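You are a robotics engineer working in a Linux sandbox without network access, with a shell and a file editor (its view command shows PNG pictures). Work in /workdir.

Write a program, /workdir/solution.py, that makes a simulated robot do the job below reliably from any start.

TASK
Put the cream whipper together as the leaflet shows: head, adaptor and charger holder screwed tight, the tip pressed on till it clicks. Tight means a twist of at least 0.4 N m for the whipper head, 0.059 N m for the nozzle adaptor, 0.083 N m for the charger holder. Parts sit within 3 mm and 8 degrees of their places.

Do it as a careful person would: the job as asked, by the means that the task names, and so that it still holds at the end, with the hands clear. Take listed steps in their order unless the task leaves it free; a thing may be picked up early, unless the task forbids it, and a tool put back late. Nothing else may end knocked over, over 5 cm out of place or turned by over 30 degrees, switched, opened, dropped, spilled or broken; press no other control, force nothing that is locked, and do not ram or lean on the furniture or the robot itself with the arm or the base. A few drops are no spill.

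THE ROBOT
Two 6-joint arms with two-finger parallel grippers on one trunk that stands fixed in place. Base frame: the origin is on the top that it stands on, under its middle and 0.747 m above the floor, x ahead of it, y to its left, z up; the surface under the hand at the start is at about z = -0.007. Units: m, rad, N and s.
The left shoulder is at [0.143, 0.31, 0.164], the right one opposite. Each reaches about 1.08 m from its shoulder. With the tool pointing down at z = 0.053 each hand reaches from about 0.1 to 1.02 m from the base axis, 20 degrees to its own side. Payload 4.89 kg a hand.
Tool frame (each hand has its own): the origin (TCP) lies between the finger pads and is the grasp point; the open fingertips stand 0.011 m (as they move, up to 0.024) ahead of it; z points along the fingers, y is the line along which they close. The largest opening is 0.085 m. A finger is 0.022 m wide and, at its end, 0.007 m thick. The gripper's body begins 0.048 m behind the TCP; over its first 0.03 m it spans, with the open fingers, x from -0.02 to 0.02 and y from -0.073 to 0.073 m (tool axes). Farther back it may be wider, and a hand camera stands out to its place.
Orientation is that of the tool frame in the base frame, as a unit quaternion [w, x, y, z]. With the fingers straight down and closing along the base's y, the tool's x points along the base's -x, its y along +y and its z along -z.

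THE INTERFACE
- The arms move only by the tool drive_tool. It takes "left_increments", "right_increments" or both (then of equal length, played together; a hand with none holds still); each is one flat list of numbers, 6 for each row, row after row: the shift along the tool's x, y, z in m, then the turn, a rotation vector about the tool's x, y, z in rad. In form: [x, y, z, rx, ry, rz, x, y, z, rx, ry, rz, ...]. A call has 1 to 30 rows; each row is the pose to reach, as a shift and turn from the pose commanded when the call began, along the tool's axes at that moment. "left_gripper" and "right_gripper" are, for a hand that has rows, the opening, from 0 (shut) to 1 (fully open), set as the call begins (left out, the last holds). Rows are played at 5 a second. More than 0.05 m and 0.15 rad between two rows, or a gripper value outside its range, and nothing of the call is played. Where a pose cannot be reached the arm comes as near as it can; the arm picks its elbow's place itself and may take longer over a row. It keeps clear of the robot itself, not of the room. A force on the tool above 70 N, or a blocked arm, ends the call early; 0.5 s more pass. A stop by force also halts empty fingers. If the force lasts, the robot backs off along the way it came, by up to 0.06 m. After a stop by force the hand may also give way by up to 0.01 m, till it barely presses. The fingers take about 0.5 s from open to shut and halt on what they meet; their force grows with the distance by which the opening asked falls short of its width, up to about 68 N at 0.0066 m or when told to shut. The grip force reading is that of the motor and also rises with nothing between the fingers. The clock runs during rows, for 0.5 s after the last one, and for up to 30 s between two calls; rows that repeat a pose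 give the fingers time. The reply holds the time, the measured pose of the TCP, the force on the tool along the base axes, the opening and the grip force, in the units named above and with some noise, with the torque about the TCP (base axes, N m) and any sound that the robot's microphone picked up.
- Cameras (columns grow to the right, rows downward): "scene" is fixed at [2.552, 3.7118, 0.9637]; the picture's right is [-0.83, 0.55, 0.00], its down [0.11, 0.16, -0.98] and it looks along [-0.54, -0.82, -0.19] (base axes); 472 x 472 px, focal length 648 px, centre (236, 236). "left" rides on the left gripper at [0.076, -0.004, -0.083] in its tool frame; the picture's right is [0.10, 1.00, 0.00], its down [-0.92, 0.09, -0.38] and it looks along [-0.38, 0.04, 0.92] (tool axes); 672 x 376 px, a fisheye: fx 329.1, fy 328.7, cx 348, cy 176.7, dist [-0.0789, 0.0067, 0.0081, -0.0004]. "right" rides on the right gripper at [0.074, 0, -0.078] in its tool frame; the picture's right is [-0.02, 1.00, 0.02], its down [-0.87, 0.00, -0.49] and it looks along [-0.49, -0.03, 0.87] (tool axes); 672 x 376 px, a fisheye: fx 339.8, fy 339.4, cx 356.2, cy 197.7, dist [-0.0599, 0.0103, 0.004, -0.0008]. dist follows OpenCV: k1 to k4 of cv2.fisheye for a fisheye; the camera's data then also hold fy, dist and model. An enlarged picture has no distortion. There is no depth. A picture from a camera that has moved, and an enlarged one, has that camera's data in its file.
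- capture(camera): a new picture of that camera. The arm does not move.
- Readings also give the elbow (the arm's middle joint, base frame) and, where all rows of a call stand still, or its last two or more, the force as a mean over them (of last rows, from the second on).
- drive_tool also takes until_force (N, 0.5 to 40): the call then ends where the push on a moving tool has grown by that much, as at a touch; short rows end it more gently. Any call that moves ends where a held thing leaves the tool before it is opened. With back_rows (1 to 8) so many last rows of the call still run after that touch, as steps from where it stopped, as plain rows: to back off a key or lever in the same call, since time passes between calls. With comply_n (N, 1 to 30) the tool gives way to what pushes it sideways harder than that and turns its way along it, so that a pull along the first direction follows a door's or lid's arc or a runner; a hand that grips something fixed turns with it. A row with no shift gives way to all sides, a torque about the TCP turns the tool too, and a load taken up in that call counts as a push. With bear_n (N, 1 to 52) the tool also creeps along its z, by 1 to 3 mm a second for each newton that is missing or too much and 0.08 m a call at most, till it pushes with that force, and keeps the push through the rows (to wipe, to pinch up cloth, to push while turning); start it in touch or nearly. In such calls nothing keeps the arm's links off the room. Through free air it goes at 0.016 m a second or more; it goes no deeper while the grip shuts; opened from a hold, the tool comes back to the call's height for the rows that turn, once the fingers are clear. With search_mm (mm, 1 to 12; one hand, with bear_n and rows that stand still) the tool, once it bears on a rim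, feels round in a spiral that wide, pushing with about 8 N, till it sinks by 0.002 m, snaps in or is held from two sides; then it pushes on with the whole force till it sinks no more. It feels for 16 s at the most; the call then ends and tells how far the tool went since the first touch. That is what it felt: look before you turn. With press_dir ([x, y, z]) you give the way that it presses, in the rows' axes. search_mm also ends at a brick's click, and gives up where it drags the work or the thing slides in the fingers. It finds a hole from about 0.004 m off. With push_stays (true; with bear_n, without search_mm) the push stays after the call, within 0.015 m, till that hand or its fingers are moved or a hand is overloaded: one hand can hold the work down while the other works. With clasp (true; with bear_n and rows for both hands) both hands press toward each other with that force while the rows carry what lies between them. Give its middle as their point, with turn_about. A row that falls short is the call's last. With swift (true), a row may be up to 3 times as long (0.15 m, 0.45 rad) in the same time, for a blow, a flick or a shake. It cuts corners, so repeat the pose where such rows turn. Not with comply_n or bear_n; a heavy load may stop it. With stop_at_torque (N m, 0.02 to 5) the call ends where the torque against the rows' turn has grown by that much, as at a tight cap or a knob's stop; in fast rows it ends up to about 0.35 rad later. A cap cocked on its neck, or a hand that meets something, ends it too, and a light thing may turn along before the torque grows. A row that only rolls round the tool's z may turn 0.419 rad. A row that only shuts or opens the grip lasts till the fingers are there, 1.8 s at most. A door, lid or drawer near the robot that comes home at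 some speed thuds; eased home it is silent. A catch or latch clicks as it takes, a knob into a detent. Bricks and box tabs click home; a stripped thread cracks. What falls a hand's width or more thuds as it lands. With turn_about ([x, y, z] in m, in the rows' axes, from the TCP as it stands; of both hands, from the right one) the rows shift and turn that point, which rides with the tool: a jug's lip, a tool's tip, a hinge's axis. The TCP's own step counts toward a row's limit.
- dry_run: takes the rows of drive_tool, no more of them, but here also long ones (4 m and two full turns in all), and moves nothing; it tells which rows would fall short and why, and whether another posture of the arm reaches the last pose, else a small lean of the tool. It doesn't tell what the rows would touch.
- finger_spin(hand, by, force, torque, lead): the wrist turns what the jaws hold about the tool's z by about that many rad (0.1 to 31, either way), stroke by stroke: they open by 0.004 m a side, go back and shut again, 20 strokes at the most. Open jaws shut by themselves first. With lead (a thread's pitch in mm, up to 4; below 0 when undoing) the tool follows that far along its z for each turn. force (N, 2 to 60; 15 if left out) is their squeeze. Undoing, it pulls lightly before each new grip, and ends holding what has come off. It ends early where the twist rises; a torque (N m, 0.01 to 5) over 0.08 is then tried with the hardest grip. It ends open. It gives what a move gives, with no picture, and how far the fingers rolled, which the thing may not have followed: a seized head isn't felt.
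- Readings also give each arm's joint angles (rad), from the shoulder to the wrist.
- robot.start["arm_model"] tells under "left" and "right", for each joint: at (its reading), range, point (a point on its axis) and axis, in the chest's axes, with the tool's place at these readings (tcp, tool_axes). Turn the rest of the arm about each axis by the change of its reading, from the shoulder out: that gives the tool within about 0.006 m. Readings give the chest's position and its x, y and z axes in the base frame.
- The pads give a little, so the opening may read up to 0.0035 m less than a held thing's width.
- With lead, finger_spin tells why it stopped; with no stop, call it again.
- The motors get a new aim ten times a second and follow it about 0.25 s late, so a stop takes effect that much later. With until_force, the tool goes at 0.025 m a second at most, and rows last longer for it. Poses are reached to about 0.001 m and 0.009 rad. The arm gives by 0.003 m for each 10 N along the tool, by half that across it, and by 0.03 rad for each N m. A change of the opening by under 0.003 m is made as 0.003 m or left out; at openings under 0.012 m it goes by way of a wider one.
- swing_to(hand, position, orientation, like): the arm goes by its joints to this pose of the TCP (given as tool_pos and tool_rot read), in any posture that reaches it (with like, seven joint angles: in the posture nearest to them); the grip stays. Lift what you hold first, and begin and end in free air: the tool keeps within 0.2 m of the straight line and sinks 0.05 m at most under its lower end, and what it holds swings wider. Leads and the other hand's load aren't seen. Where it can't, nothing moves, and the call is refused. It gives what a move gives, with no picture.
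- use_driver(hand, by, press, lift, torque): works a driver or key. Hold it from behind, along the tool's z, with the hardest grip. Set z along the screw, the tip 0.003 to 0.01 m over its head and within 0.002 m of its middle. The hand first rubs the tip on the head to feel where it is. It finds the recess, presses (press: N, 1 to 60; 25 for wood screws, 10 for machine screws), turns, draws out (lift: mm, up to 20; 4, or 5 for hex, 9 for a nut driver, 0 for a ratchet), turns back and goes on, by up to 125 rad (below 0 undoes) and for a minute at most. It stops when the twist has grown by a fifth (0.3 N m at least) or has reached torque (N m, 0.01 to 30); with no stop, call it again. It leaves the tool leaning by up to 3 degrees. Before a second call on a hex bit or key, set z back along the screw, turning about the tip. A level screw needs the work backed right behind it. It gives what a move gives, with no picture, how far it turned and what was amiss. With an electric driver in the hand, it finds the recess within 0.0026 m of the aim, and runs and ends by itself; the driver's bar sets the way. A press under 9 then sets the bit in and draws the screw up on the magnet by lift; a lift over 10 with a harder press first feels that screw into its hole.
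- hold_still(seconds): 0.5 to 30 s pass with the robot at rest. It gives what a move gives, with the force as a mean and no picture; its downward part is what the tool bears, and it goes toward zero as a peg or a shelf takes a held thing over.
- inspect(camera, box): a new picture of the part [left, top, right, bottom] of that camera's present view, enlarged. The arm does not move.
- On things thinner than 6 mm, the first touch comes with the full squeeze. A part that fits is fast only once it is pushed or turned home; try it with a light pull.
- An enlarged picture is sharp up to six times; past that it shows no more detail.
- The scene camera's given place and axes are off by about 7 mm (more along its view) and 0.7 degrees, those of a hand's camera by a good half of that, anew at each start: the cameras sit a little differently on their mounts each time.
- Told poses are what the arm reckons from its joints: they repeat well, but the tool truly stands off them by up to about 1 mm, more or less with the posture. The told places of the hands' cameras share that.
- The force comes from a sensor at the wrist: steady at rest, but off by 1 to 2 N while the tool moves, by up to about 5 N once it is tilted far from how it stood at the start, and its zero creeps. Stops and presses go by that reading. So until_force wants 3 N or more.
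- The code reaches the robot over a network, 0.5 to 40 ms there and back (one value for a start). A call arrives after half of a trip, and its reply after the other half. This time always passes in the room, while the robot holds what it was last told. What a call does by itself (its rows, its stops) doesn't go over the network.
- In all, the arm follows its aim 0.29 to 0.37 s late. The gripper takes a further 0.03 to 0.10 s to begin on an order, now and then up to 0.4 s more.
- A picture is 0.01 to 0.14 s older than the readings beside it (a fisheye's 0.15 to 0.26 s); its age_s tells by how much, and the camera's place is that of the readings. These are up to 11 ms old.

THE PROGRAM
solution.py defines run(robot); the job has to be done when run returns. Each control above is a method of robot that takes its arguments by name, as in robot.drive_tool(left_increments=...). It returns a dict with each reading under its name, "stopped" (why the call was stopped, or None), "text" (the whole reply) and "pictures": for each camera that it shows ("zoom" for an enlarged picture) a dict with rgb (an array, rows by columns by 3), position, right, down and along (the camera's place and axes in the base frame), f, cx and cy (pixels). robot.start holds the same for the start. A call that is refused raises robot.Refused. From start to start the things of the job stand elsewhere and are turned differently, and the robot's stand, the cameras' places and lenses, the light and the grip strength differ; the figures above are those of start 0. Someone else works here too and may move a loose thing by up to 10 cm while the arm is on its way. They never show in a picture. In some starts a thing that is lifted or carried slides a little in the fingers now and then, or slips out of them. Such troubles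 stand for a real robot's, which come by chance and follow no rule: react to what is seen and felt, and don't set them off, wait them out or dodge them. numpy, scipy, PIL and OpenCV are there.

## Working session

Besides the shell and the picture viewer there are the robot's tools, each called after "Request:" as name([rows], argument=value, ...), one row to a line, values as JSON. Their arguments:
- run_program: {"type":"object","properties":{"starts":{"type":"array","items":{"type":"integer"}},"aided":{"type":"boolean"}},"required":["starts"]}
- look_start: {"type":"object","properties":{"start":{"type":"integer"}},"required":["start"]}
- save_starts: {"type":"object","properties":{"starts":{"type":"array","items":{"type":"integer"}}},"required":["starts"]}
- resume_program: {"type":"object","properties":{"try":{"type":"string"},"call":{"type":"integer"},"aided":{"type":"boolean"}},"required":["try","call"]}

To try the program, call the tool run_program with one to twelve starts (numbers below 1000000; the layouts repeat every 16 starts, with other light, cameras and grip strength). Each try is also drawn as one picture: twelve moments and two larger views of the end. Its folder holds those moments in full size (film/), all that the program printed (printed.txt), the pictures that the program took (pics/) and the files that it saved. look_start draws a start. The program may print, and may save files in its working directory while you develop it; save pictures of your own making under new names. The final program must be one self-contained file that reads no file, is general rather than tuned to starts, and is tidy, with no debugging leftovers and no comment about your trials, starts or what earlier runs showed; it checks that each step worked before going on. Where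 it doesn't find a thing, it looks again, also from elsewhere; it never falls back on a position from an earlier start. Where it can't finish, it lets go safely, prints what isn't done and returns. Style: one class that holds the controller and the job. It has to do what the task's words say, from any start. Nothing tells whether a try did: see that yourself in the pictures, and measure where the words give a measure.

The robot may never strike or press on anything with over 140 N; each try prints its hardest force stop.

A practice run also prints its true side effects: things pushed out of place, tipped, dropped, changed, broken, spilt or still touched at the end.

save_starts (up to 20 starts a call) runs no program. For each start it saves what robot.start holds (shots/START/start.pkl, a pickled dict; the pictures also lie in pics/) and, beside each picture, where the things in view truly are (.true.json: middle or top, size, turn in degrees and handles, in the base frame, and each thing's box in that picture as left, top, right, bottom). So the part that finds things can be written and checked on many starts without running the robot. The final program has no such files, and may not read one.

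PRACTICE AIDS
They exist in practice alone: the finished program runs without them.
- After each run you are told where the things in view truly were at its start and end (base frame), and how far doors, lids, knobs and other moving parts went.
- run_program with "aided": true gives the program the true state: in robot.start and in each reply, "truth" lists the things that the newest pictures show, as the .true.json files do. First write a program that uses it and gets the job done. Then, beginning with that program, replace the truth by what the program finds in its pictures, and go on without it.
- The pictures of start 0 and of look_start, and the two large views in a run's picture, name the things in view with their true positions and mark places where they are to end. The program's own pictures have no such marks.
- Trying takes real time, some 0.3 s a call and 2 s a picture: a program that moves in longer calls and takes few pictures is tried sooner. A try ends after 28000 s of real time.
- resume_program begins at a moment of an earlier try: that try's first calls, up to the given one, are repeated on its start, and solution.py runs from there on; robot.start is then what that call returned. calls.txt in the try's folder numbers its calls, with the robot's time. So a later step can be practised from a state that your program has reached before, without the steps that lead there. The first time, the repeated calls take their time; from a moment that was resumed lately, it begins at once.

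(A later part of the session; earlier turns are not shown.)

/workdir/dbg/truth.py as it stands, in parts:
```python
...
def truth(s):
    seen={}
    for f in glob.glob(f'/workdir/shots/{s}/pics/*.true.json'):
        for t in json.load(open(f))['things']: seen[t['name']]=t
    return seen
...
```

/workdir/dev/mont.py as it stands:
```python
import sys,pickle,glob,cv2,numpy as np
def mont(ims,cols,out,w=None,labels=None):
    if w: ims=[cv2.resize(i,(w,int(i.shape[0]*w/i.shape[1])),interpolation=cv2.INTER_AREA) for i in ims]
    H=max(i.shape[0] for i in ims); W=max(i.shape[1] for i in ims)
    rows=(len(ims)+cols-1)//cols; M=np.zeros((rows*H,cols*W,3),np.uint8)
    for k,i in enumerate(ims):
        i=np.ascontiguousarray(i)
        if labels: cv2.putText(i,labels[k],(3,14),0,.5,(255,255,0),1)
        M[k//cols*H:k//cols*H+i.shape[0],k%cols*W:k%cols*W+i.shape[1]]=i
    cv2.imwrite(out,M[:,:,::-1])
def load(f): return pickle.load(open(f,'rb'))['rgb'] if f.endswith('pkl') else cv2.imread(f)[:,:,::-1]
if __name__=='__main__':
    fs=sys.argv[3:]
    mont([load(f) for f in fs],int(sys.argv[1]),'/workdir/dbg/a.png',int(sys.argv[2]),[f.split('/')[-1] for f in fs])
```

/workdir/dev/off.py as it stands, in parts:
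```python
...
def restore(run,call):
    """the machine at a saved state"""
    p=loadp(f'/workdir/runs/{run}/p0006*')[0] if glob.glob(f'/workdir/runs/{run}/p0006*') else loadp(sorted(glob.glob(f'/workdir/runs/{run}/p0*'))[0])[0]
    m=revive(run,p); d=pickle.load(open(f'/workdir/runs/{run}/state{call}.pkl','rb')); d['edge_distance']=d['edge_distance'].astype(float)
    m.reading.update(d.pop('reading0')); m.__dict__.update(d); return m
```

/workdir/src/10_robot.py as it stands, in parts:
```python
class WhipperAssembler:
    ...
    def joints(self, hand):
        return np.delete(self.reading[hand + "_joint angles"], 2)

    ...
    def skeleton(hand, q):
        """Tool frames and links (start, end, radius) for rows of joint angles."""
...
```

```bash
cd /workdir/dev; cat > /tmp/a.py <<'E'
exec(open('off.py').read())
m=restore('067_start105',142); h='left'
print(m.walls, m.leaflet[:,:3].min(0), m.leaflet[:,:3].max(0)); print(m.clutter.round(3))
F,L=m.skeleton(h,m.joints(h)); print(F[0]); 
for a,b,r in L: print(a[0],b[0],r,[d-max(a[0]@n,b[0]@n)-r for n,d in m.walls])
F,L=m.skeleton('right',m.joints('right'))
for a,b,r in L: print(a[0],b[0],r)
print({k:(v['centre'],v['size']) for k,v in m.truth.items()})
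E
python3 - < /tmp/a.py; cat ../src/20_vision.py
```

```text
[(array([0.8562, 0.5167, 0.    ]), np.float64(0.5416056213727221))] [ 0.2839 -0.2564 -0.005 ] [0.7248 0.1905 0.2697]
[[ 0.1    0.6    0.008  0.007]
 [ 0.108  0.6    0.008  0.007]
 [ 0.108  0.608  0.008  0.007]
 [ 0.116  0.608  0.008  0.007]
 [ 0.116  0.616  0.008  0.007]
 [ 0.124  0.616  0.008  0.007]
 [ 0.132  0.616  0.008  0.007]
 [ 0.132  0.624  0.008  0.007]
 [ 0.14   0.624  0.008  0.007]
 [ 0.14   0.632  0.008  0.007]
 [ 0.148  0.632  0.008  0.007]
 [ 0.148  0.64   0.008  0.007]
 [ 0.156  0.64   0.008  0.007]
 [ 0.156  0.648  0.008  0.007]
 [ 0.164  0.64   0.008  0.007]
 [ 0.164  0.648  0.008  0.007]
 [ 0.164  0.656  0.008  0.007]
 [ 0.172  0.648  0.008  0.007]
 [ 0.172  0.656  0.008  0.007]
 [ 0.18   0.656  0.008  0.007]
 [ 0.18   0.664  0.008  0.007]
 [ 0.188  0.664  0.008  0.007]
 [ 0.188  0.672  0.008  0.007]
 [ 0.34   0.104  0.008  0.007]
 [ 0.34   0.112  0.008  0.007]
 [ 0.348 -0.44   0.008  0.007]
 [ 0.348 -0.432  0.008  0.007]
 [ 0.348  0.112  0.008  0.007]
 [ 0.348  0.12   0.008  0.007]
 [ 0.356 -0.448  0.008  0.007]
 [ 0.356 -0.44   0.008  0.007]
 [ 0.356 -0.432  0.008  0.007]
 [ 0.356 -0.424  0.008  0.007]
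 [ 0.356  0.112  0.008  0.007]
 [ 0.356  0.12   0.008  0.007]
 [ 0.356  0.128  0.008  0.007]
 [ 0.364 -0.456  0.008  0.007]
 [ 0.364 -0.448  0.008  0.007]
 [ 0.364 -0.44   0.008  0.007]
 [ 0.364 -0.432  0.008  0.007]
 [ 0.364 -0.424  0.008  0.007]
 [ 0.364 -0.416  0.008  0.007]
 [ 0.364  0.112  0.008  0.007]
 [ 0.364  0.12   0.008  0.007]
 [ 0.364  0.128  0.008  0.007]
 [ 0.364  0.136  0.008  0.007]
 [ 0.372 -0.464  0.008  0.007]
 [ 0.372 -0.456  0.008  0.007]
 [ 0.372 -0.448  0.008  0.007]
 [ 0.372 -0.44   0.008  0.007]
 [ 0.372 -0.432  0.008  0.007]
 [ 0.372 -0.424  0.008  0.007]
 [ 0.372 -0.416  0.008  0.007]
 [ 0.372 -0.408  0.008  0.007]
 [ 0.372  0.12   0.008  0.007]
 [ 0.372  0.128  0.008  0.007]
 [ 0.372  0.136  0.008  0.007]
 [ 0.372  0.144  0.008  0.007]
 [ 0.38  -0.472  0.008  0.007]
 [ 0.38  -0.464  0.008  0.007]
 [ 0.38  -0.456  0.008  0.007]
 [ 0.38  -0.448  0.008  0.007]
 [ 0.38  -0.44   0.008  0.007]
 [ 0.38  -0.432  0.008  0.007]
 [ 0.38  -0.424  0.008  0.007]
 [ 0.38  -0.416  0.008  0.007]
 [ 0.38  -0.408  0.008  0.007]
 [ 0.38   0.12   0.008  0.007]
 [ 0.38   0.128  0.008  0.007]
 [ 0.38   0.136  0.008  0.007]
 [ 0.38   0.144  0.008  0.007]
 [ 0.38   0.152  0.008  0.007]
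 [ 0.388 -0.48   0.008  0.007]
 [ 0.388 -0.472  0.008  0.007]
 [ 0.388 -0.464  0.008  0.007]
 [ 0.388 -0.456  0.008  0.007]
 [ 0.388 -0.448  0.008  0.007]
 [ 0.388 -0.44   0.008  0.007]
 [ 0.388 -0.432  0.008  0.007]
 [ 0.388 -0.424  0.008  0.007]
 [ 0.388 -0.416  0.008  0.007]
 [ 0.388  0.12   0.008  0.007]
 [ 0.388  0.128  0.008  0.007]
 [ 0.388  0.136  0.008  0.007]
 [ 0.388  0.144  0.008  0.007]
 [ 0.388  0.152  0.008  0.007]
 [ 0.388  0.16   0.008  0.007]
 [ 0.396 -0.488  0.008  0.007]
 [ 0.396 -0.48   0.008  0.007]
 [ 0.396 -0.472  0.008  0.007]
 [ 0.396 -0.464  0.008  0.007]
 [ 0.396 -0.456  0.008  0.007]
 [ 0.396 -0.448  0.008  0.007]
 [ 0.396 -0.44   0.008  0.007]
 [ 0.396 -0.432  0.008  0.007]
 [ 0.396 -0.424  0.008  0.007]
 [ 0.396 -0.416  0.008  0.007]
 [ 0.396  0.128  0.008  0.007]
 [ 0.396  0.136  0.008  0.007]
 [ 0.396  0.144  0.008  0.007]
 [ 0.396  0.152  0.008  0.007]
 [ 0.396  0.16   0.008  0.007]
 [ 0.396  0.168  0.008  0.007]
 [ 0.404 -0.496  0.008  0.007]
 [ 0.404 -0.488  0.008  0.007]
 [ 0.404 -0.48   0.008  0.007]
 [ 0.404 -0.472  0.008  0.007]
 [ 0.404 -0.464  0.008  0.007]
 [ 0.404 -0.456  0.008  0.007]
 [ 0.404 -0.448  0.008  0.007]
 [ 0.404 -0.44   0.008  0.007]
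 [ 0.404 -0.432  0.008  0.007]
 [ 0.404 -0.424  0.008  0.007]
 [ 0.404  0.128  0.008  0.007]
 [ 0.404  0.136  0.008  0.007]
 [ 0.404  0.144  0.008  0.007]
 [ 0.404  0.152  0.008  0.007]
 [ 0.404  0.16   0.008  0.007]
 [ 0.404  0.168  0.008  0.007]
 [ 0.404  0.176  0.008  0.007]
 [ 0.412 -0.504  0.008  0.007]
 [ 0.412 -0.496  0.008  0.007]
 [ 0.412 -0.488  0.008  0.007]
 [ 0.412 -0.48   0.008  0.007]
 [ 0.412 -0.472  0.008  0.007]
 [ 0.412 -0.464  0.008  0.007]
 [ 0.412 -0.456  0.008  0.007]
 [ 0.412 -0.448  0.008  0.007]
 [ 0.412 -0.44   0.008  0.007]
 [ 0.412 -0.432  0.008  0.007]
 [ 0.412  0.128  0.008  0.007]
 [ 0.412  0.136  0.008  0.007]
 [ 0.412  0.144  0.008  0.007]
 [ 0.412  0.152  0.008  0.007]
 [ 0.412  0.16   0.008  0.007]
 [ 0.412  0.168  0.008  0.007]
 [ 0.412  0.176  0.008  0.007]
 [ 0.412  0.184  0.008  0.007]
 [ 0.42  -0.512  0.008  0.007]
 [ 0.42  -0.504  0.008  0.007]
 [ 0.42  -0.496  0.008  0.007]
 [ 0.42  -0.488  0.008  0.007]
 [ 0.42  -0.48   0.008  0.007]
 [ 0.42  -0.472  0.008  0.007]
 [ 0.42  -0.464  0.008  0.007]
 [ 0.42  -0.456  0.008  0.007]
 [ 0.42  -0.448  0.008  0.007]
 [ 0.42  -0.44   0.008  0.007]
 [ 0.42   0.128  0.008  0.007]
 [ 0.42   0.136  0.008  0.007]
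 [ 0.42   0.144  0.008  0.007]
 [ 0.42   0.152  0.008  0.007]
 [ 0.42   0.16   0.008  0.007]
 [ 0.42   0.168  0.008  0.007]
 [ 0.42   0.176  0.008  0.007]
 [ 0.428 -0.52   0.008  0.007]
 [ 0.428 -0.512  0.008  0.007]
 [ 0.428 -0.504  0.008  0.007]
 [ 0.428 -0.496  0.008  0.007]
 [ 0.428 -0.488  0.008  0.007]
 [ 0.428 -0.48   0.008  0.007]
 [ 0.428 -0.472  0.008  0.007]
 [ 0.428 -0.464  0.008  0.007]
 [ 0.428 -0.456  0.008  0.007]
 [ 0.428  0.136  0.008  0.007]
 [ 0.428  0.144  0.008  0.007]
 [ 0.428  0.152  0.008  0.007]
 [ 0.428  0.16   0.008  0.007]
 [ 0.428  0.168  0.008  0.007]
 [ 0.436 -0.528  0.008  0.007]
 [ 0.436 -0.52   0.008  0.007]
 [ 0.436 -0.512  0.008  0.007]
 [ 0.436 -0.504  0.008  0.007]
 [ 0.436 -0.496  0.008  0.007]
 [ 0.436 -0.488  0.008  0.007]
 [ 0.436 -0.48   0.008  0.007]
 [ 0.436 -0.472  0.008  0.007]
 [ 0.436 -0.464  0.008  0.007]
 [ 0.436  0.136  0.008  0.007]
 [ 0.436  0.144  0.008  0.007]
 [ 0.436  0.152  0.008  0.007]
 [ 0.436  0.16   0.008  0.007]
 [ 0.436  0.168  0.008  0.007]
 [ 0.444 -0.528  0.008  0.007]
 [ 0.444 -0.52   0.008  0.007]
 [ 0.444 -0.512  0.008  0.007]
 [ 0.444 -0.504  0.008  0.007]
 [ 0.444 -0.496  0.008  0.007]
 [ 0.444 -0.488  0.008  0.007]
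 [ 0.444 -0.48   0.008  0.007]
 [ 0.444 -0.472  0.008  0.007]
 [ 0.444  0.136  0.008  0.007]
 [ 0.444  0.144  0.008  0.007]
 [ 0.444  0.152  0.008  0.007]
 [ 0.452 -0.52   0.008  0.007]
 [ 0.452 -0.512  0.008  0.007]
 [ 0.452 -0.504  0.008  0.007]
 [ 0.452 -0.496  0.008  0.007]
 [ 0.452 -0.488  0.008  0.007]
 [ 0.452 -0.48   0.008  0.007]
 [ 0.452 -0.472  0.008  0.007]
 [ 0.452  0.144  0.008  0.007]
 [ 0.46  -0.512  0.008  0.007]
 [ 0.46  -0.504  0.008  0.007]
 [ 0.46  -0.496  0.008  0.007]
 [ 0.46  -0.488  0.008  0.007]
 [ 0.46  -0.48   0.008  0.007]
 [ 0.468 -0.504  0.008  0.007]
 [ 0.468 -0.496  0.008  0.007]]
[[-0.4499 -0.568  -0.6891  0.1593]
 [ 0.2093  0.6831 -0.6997  0.1473]
 [ 0.8682 -0.4591 -0.1884  0.1319]
 [ 0.      0.      0.      1.    ]]
[0.06  0.42  0.044] [0.06  0.42  0.184] 0.066 [np.float64(0.20723713537130423)]
[0.0647 0.3803 0.164 ] [0.0788 0.2631 0.164 ] 0.062 [np.float64(0.2276915069275085)]
[0.0764 0.283  0.164 ] [0.0705 0.2823 0.589 ] 0.052 [np.float64(0.278004717240209)]
[0.0553 0.4094 0.589 ] [0.0725 0.2654 0.589 ] 0.082 [np.float64(0.20077381710265485)]
[0.0549 0.4123 0.589 ] [0.2876 0.4402 0.2747] 0.041 [np.float64(0.02699347701845565)]
[0.2846 0.465  0.2747] [0.3026 0.3141 0.2747] 0.042 [np.float64(0.015709494795827984)]
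[0.2974 0.3134 0.296 ] [0.3263 0.3169 0.1776] 0.042 [np.float64(0.05649965170871405)]
[0.3415 0.3323 0.1817] [0.2436 0.2329 0.1549] 0.042 [np.float64(0.03556582356484254)]
[ 0.06  -0.42   0.044] [ 0.06  -0.42   0.184] 0.066
[ 0.0717 -0.3818  0.164 ] [ 0.1064 -0.269   0.164 ] 0.062
[ 0.1005 -0.2881  0.164 ] [ 0.0222 -0.264   0.581 ] 0.052
[-0.0154 -0.3864  0.581 ] [ 0.0272 -0.2478  0.581 ] 0.082
[-0.0163 -0.3893  0.581 ] [ 0.2397 -0.4679  0.8673] 0.041
[ 0.2324 -0.4918  0.8673] [ 0.277  -0.3465  0.8673] 0.042
[ 0.256  -0.34    0.8674] [ 0.3726 -0.3758  0.8668] 0.042
[ 0.3727 -0.3759  0.8888] [ 0.372  -0.3757  0.7468] 0.042
{'bottle': ([0.204, 0.105, 0.059], [0.057, 0.057, 0.122]), 'gasket': ([0.128, -0.074, 0.002], [0.044, 0.044, 0.009]), 'piston': ([0.283, -0.209, 0.008], [0.011, 0.011, 0.022]), 'charger': ([0.573, -0.316, 0.028], [0.017, 0.017, 0.061]), 'head': ([0.228, -0.192, 0.017], [0.055, 0.078, 0.04]), 'adaptor': ([0.337, -0.514, 0.007], [0.019, 0.019, 0.038]), 'holder': ([0.364, -0.104, 0.01], [0.025, 0.025, 0.072]), 'tip': ([0.269, -0.133, 0.005], [0.016, 0.016, 0.04]), 'leaflet': ([0.499, -0.03, 0.131], [0.424, 0.194, 0.268]), 'board': ([0.412, -0.471, 0.005], [0.141, 0.056, 0.015])}
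    # ------------------------------------------------------------------ pictures

    def make_view(self, hand, picture):
        """A picture with its true camera pose and its colours relative to the table's."""
        tool = pose(picture["position"], picture["along"], picture["right"]) @ np.linalg.inv(self.told_mount[hand])
        rgb = picture["rgb"][..., :3].astype(np.float32)
        smooth = cv2.GaussianBlur(rgb, (0, 0), 0.7 if "dist" in picture else 1.1)
        mix = np.array([[1, 0, 1 / 3], [-1, -1, 1 / 3], [0, 1, 1 / 3]], np.float32)
        view = SimpleNamespace(hand=hand, lens=picture, tool=tool, camera=tool @ self.mount[hand],
                               opening=self.width(hand), colour=smooth @ mix * np.float32([1.2, 1.2, 1]),
                               tone=np.log(smooth + 12) @ mix, size=np.array(rgb.shape[1::-1]))
        if hand in self.table_tone:
            self.balance(view)
        if "dist" in picture:
            view.clear = ~self.robot_cover(view)
        return view

    def balance(self, view):
        """Takes the table's tone out of a view."""
        tone = view.tone[::6, ::6].reshape(-1, 3) - self.table_tone[view.hand]
        bare = tone[np.all(np.abs(tone) < [0.06, 0.06, 0.6], 1)]
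        view.tone -= self.table_tone[view.hand] + (np.median(bare, 0) if len(bare) > 0.15 * len(tone) else 0)

    def look(self, hand):
        return self.make_view(hand, self.call("capture", camera=hand)["pictures"][hand])

    def zoom(self, hand, point, radius):
        """An enlarged picture of a ball round the point."""
        camera = self.tool(hand) @ self.mount[hand]
        middle = self.project(SimpleNamespace(camera=camera, lens=self.lens[hand]), point)
        half = max(self.lens[hand]["f"] * radius / np.linalg.norm(point - camera[:3, 3]), 45)
        middle = np.clip(middle, 20, PICTURE - 20)
        box = np.clip([middle - half, middle + half], 0, PICTURE).astype(int).ravel().tolist()
        return self.make_view(hand, self.call("inspect", camera=hand, box=box)["pictures"]["zoom"])

    @staticmethod
    def project(view, points):
        lens, local = view.lens, seen_from(view.camera, points)
        if "dist" in lens:
            across = np.hypot(local[..., 0], local[..., 1]) + 1e-12
            angle = np.minimum(np.arctan2(across, local[..., 2]), 1.6)
            gain = angle * np.polyval([*lens["dist"][::-1], 1], angle ** 2) / across
        else:
            gain = 1 / np.maximum(local[..., 2], 1e-3)
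        focal = [lens["f"], lens.get("fy", lens["f"])]
        return local[..., :2] * gain[..., None] * focal + [lens["cx"] - 0.5, lens["cy"] - 0.5]

    @staticmethod
    def sample(image, pixels, outside=None):
        """The image's values at an array of pixel positions."""
        flat = pixels.reshape(-1, 2).astype(np.float32)
        sheet = np.resize(flat, (len(flat) // 1024 + 1, 1024, 2))
        border = cv2.BORDER_REPLICATE if outside is None else cv2.BORDER_CONSTANT
        values = cv2.remap(image, sheet, None, cv2.INTER_LINEAR, borderMode=border, borderValue=(outside or 0,) * 4)
        return values.reshape((-1,) + image.shape[2:])[:len(flat)].reshape(pixels.shape[:-1] + image.shape[2:])

    @staticmethod
    def likeness(name, tone):
        """From 0 to 1, how well a tone suits a part."""
        red, blue, light = np.moveaxis(tone, -1, 0)
        margins = {
            "gasket": lambda: [(blue - 0.2) / 0.15, (blue + 0.8 * red - 0.03) / 0.1, (-red - 0.06) / 0.1],
            "piston": lambda: [(red - 0.33) / 0.2, (red + blue - 0.12) / 0.2],
            "adaptor": lambda: [(-blue - 0.25) / 0.25, (-blue - red - 0.05) / 0.2],
            "charger": lambda: [(blue - red - 0.17) / 0.16, (-red - 0.08) / 0.1, (0.08 - 0.8 * red - blue) / 0.1],
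            "holder": lambda: [(-light - 0.5) / 0.3, (red + 0.02) / 0.08, (0.3 - np.hypot(red - 0.1, blue)) / 0.1],
            "tip": lambda: [(red - 0.055) / 0.06, (light + 0.1) / 0.25, (0.25 - np.hypot(red - 0.1, blue)) / 0.1],
            "lever": lambda: [(-light - 0.5) / 0.3, (0.3 - np.hypot(red - 0.1, blue)) / 0.1],
        }
        return np.clip(0.5 + np.min(margins[name](), 0), 0, 1) if name in margins else None

    def behind_fingers(self, view, points):
        eye, ends = self.mount[view.hand][:3, 3], seen_from(view.tool, points)
        boxes = self.hand_boxes(view.hand, view.opening)[:9] + np.array([[-1], [1]]) * 0.4 * MM
        reach = (boxes[:, :, None] - eye) / (ends - eye + 1e-12)
        enter, leave = reach.min(1).max(2), reach.max(1).min(2)
        return np.any((enter < leave) & (enter < 1), 0)

    # ------------------------------------------------------------------ outlines and their fit

    @staticmethod
    def section(profile):
        """A profile's inside as a picture with five pixels to the mm."""
        image = np.zeros((700, 200), np.uint8)
        cv2.fillPoly(image, [np.round((np.array(profile) + [0, 2]) * 5).astype(np.int32)], 1)
        return cv2.erode(image, np.ones((3, 3))).astype(bool)

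    @staticmethod
    def contour(profile, eye, spacing):
        """Rows of point, tangent, outward direction and rim flag for the edges of a round thing."""
        corner = np.array(profile, float)
        side = np.roll(corner, -1, 0) - corner
        normal = unit(side)[:, ::-1] * [1, -1]
        distance, bearing = np.hypot(eye[0], eye[1]) + 1e-9, np.arctan2(eye[1], eye[0])
        rows = []
        for i, (radius, height) in enumerate(corner):
            before, after = normal[i - 1], normal[i]
            if radius > 0:
                angle = np.linspace(0, 2 * np.pi, max(int(2 * np.pi * radius / spacing), 12), endpoint=False)
                faces = [n[0] * (distance * np.cos(angle) - radius) + n[1] * (eye[2] - height) for n in (before, after)]
                convex = before[0] * after[1] > before[1] * after[0]
                rim = (faces[0] * faces[1] < 0) & convex
                crease = (np.minimum(*faces) > 0) & (before @ after < 0.8) & convex
                way, mean = heading(angle + bearing), before + after
                rows.append(np.column_stack([way * radius + UP * height, np.cross(UP, way),
                                             way * mean[0] + UP * mean[1], rim])[rim | crease])
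            cosine = (after[0] * radius + after[1] * (height - eye[2])) / (after[0] * distance + 1e-12)
            if after[0] > 0 and abs(cosine) < 1:
                count = max(int(np.linalg.norm(side[i]) / spacing), 1)
                line = corner[i] + (np.arange(count)[:, None] + 0.5) / count * side[i]
                for sign in (-1, 1):
                    plane = np.array([heading(bearing + sign * np.arccos(cosine)), UP])
                    rest = np.r_[unit(side[i]) @ plane, after @ plane, 1]
                    rows.append(np.column_stack([line @ plane, np.tile(rest, (count, 1))]))
        return np.vstack(rows)

    def solids(self, name):
        """The round things that make up a part and what is fitted on it, each with its frame in mm."""
        found = [(name, np.eye(4))]
        if name == "head":
            found += [(port, motion((x, 0, 0))) for port, x in PORTS.items()]
            found += [("lever", pose(a, b - a)) for a, b in zip(LEVER, LEVER[1:])]
        for part, (base, *_) in SEATS.items():
            if base == name and part in self.fitted:
                found.append((part, motion(seen_from(self.fitted[name], self.fitted[part][:3, 3]) / MM / self.scale)))
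        return found

    def outline(self, solids, view, frame):
        """The edges of solids that a view can see: points, tangents, outward directions, and whose rim each is."""
        inverse = np.linalg.inv(frame)
        eye = placed(inverse, view.camera[:3, 3])
        rows, owners = [], []
        for name, local in solids:
            spacing = 0.6 + max(radius for radius, _ in PROFILES[name]) / 16
            edge = self.contour(PROFILES[name], seen_from(local, eye), spacing)
            if name == "lever":
                edge = edge[edge[:, 5] > 0.9]
            if name == "bottle":
                edge = edge[(edge[:, 2] > 120) | (np.arange(len(edge)) % 3 == 0)]
            turn = local[:3, :3].T
            rows.append(np.hstack([placed(local, edge[:, :3]), edge[:, 3:6] @ turn, edge[:, 6:9] @ turn]))
            owners.append(np.where(edge[:, 9] > 0, name, ""))
        rows, owners = np.vstack(rows), np.concatenate(owners)
        rays = rows[:, None, :3] + np.geomspace(0.8, 90, 44)[:, None] * unit(eye - rows[:, None, :3])
        points = placed(frame, rows[:, :3])
        hidden = self.behind_fingers(view, points)
        for name, local in solids:
            x, y, z = np.moveaxis(seen_from(local, rays), -1, 0)
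            cell = np.clip(z * 5 + 10.5, 0, 699).astype(int), np.minimum(np.hypot(x, y) * 5 + 0.5, 199).astype(int)
            hidden |= self.sections[name][cell].any(1)
        turn = frame[:3, :3].T
        return points[~hidden], rows[~hidden, 3:6] @ turn, rows[~hidden, 6:9] @ turn, owners[~hidden]

    def edge_candidates(self, view, pixels, normals, owners, reach):
        """Along each normal, the offsets and strengths of the three best edges."""
        offsets = np.arange(-reach - 4, reach + 5)
        line = pixels[:, None] + offsets[:, None] * normals[:, None]
        along = normals[:, None, ::-1] * [1, -1]
        strips = [self.sample(view.colour, line + along * k) for k in (-2, 0, 2)]
        slope = np.linalg.norm(np.gradient(np.mean(strips, 0), axis=1), axis=2)
        askew = np.linalg.norm(strips[2] - strips[0], axis=2) / 4
        strength = np.maximum(slope - 1.2 * askew - 0.4, 0)
        strength = (strength / (strength + 2.5))[:, 4:-4]
        for name in set(owners):
            mine = owners == name
            like = self.likeness(name, self.sample(view.tone, line[mine]))
            if like is not None:
                strength[mine] *= 0.3 + 0.7 * like[:, :-8] * (1 - like[:, 8:])
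        low, middle, high = slope[:, 3:-5], slope[:, 4:-4], slope[:, 5:-3]
        strength[(middle < low) | (middle <= high)] = 0
        exact = offsets[4:-4] + np.clip((high - low) / np.maximum(4 * middle - 2 * low - 2 * high, 1e-6), -0.5, 0.5)
        best = np.argsort(-strength, axis=1)[:, :3]
        return np.take_along_axis(exact, best, 1), np.take_along_axis(strength, best, 1)

    @staticmethod
    def consensus(slopes, offsets, strengths, state, tolerance, draws):
        """The change of a pose's parameters that brings most outline points onto edges."""
        count, size = slopes.shape
        changes = np.zeros((1, size))

        def agreement(trials):
            miss = offsets - (trials @ slopes.T)[..., None]
            return strengths / (1 + (miss / tolerance) ** 2 / 2) ** 2

        def score(trials):
            return agreement(trials).max(2).mean(1) - 0.004 * np.sum((state + trials) ** 2, 1)

        def least_squares(weights, rows, targets):
            weighted = (rows * weights[..., None]).transpose(0, 2, 1)
            right = weighted @ targets[..., None] - tolerance ** 2 * state[:, None]
            return np.linalg.solve(weighted @ rows + tolerance ** 2 * np.eye(size), right)[..., 0]

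        if draws:
            chance = strengths.ravel().astype(float) ** 3 + 1e-9
            drawn = np.random.default_rng(0).choice(3 * count, (draws, max(size - 1, 2)), p=chance / chance.sum())
            trials = least_squares(np.ones(drawn.shape), slopes[drawn // 3], offsets.ravel()[drawn])
            changes = np.vstack([changes, trials[np.argsort(-score(trials))[:24]]])
        for _ in range(8):
            match = agreement(changes)
            changes = least_squares(match.max(2), slopes[None], offsets[np.arange(count), match.argmax(2)])
        best = changes[np.argmax(score(changes))]
        return best, agreement(best[None]).max(2).mean()

    def fit(self, views, outline, frame, pivot, spread):
        """Moves a frame until the outline lies on the views' edges.

        The spread tells how unsure the frame is: three shifts and three turns along the pivot's
        axes, then its scale. Gives the frame and, from 0 to 1, how much of the outline was found.
        """
        basis = np.diag(spread)[np.asarray(spread) > 0]
        state, quality = np.zeros(len(basis)), 0.0

        def moved(values):
            change = values @ basis
            return pivot @ motion(change[:3], change[3:6]) @ np.diag([1 + change[6]] * 3 + [1]) @ np.linalg.inv(pivot)

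        for sigmas, draws in ((2.5, 700), (1.0, 400), (0.3, 200), (0, 0)):
            here = moved(state)
            nudges = [moved(state + 0.01 * axis) @ np.linalg.inv(here) for axis in np.eye(len(basis))]
            lines = []
            for view in views:
                points, tangents, outwards, owners = outline(view, here @ frame)
                pixels = self.project(view, points)
                normals = unit(self.project(view, points + 0.01 * tangents) - pixels + 1e-12)[:, ::-1] * [1, -1]
                normals *= np.sign(np.sum((self.project(view, points + 0.01 * outwards) - pixels) * normals, 1))[:, None]
                slopes = np.column_stack([np.sum((self.project(view, placed(nudge, points)) - pixels) * normals, 1)
                                          for nudge in nudges]) * 100
                inside = np.all((pixels > 3) & (pixels < view.size - 4), 1)
                if inside.sum() >= 8:
                    lines.append((view, pixels[inside], normals[inside], owners[inside], slopes[inside]))
            if not lines:
                return frame, 0.0
            slopes = np.vstack([line[4] for line in lines])
            reach = int(np.clip(sigmas * np.percentile(np.linalg.norm(slopes, axis=1), 70), 4, 110))
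            offsets, strengths = map(np.vstack, zip(*(self.edge_candidates(*line[:4], reach) for line in lines)))
            change, quality = self.consensus(slopes, offsets, strengths, state, max(1.5, reach / 14), draws)
            state += change
        return moved(state) @ frame, quality

    def fit_part(self, views, name, frame, pivot, spread, squash=1.0):
        """Fits a part's outline: its frame, how much of the outline was found, and its scale."""
        solids = self.solids(name)
        sized = frame @ np.diag([*(np.array([1, squash, 1]) * MM * self.scale), 1])
        sized, quality = self.fit(views, lambda view, at: self.outline(solids, view, at), sized, pivot, spread)
        return pose(sized[:3, 3], sized[:3, 2], sized[:3, 0]), quality, np.linalg.norm(sized[:3, 2]) / MM

    def pad_outline(self, view, frame):
        """The edges of the finger pads, in the form that outline gives; the frame is the tool's, in mm."""
        inner, tip = view.opening / 2 / MM + 0.15, self.fingertip(view.opening) / MM
        outer, seam, base = inner + 6.6, inner + 1.58, tip - 37.5
        edges = [((11, outer, base + 2), (11, outer, tip - 5), (0, 1, 0), ""),
                 ((11, seam, base + 2), (11, seam, tip - 5), (0, 1, 0), ""),
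                 ((11, seam, base), (11, outer, base), (0, 0, -1), ""),
                 ((-6, inner, tip), (6, inner, tip), (0, -1, 1), "lever"),
                 ((-11, inner, base + 2), (-11, inner, tip - 5), (-1, -1, 0), "lever"),
                 ((-11, inner + 0.3, base), (-11, inner + 2, base), (-1, 0, -1), "")]
        rows, owners = [], []
        for (start, end, outward, owner), sign in itertools.product(edges, (-1, 1)):
            start, end, outward = np.array([start, end, outward]) * [1, sign, 1]
            for point in np.linspace(start, end, 14):
                rows.append([placed(frame, point), frame[:3, :3] @ unit(end - start), frame[:3, :3] @ outward])
                owners.append(owner)
        return (*np.array(rows).transpose(1, 0, 2), np.array(owners))

    def fit_mount(self, views):
        """Where a camera truly sits on its hand, from pictures of the finger pads, and how well they were seen."""
        tool = views[0].tool
        sized = tool @ np.diag([MM, MM, MM, 1])
        for spread in ([4 * MM] * 3 + [0.008] * 3 + [0], [1 * MM] * 3 + [0.006] * 3 + [0]):
            sized, quality = self.fit(views, self.pad_outline, sized, tool, spread)
        return np.linalg.inv(pose(sized[:3, 3], sized[:3, 2], sized[:3, 0])) @ views[0].camera, quality
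```

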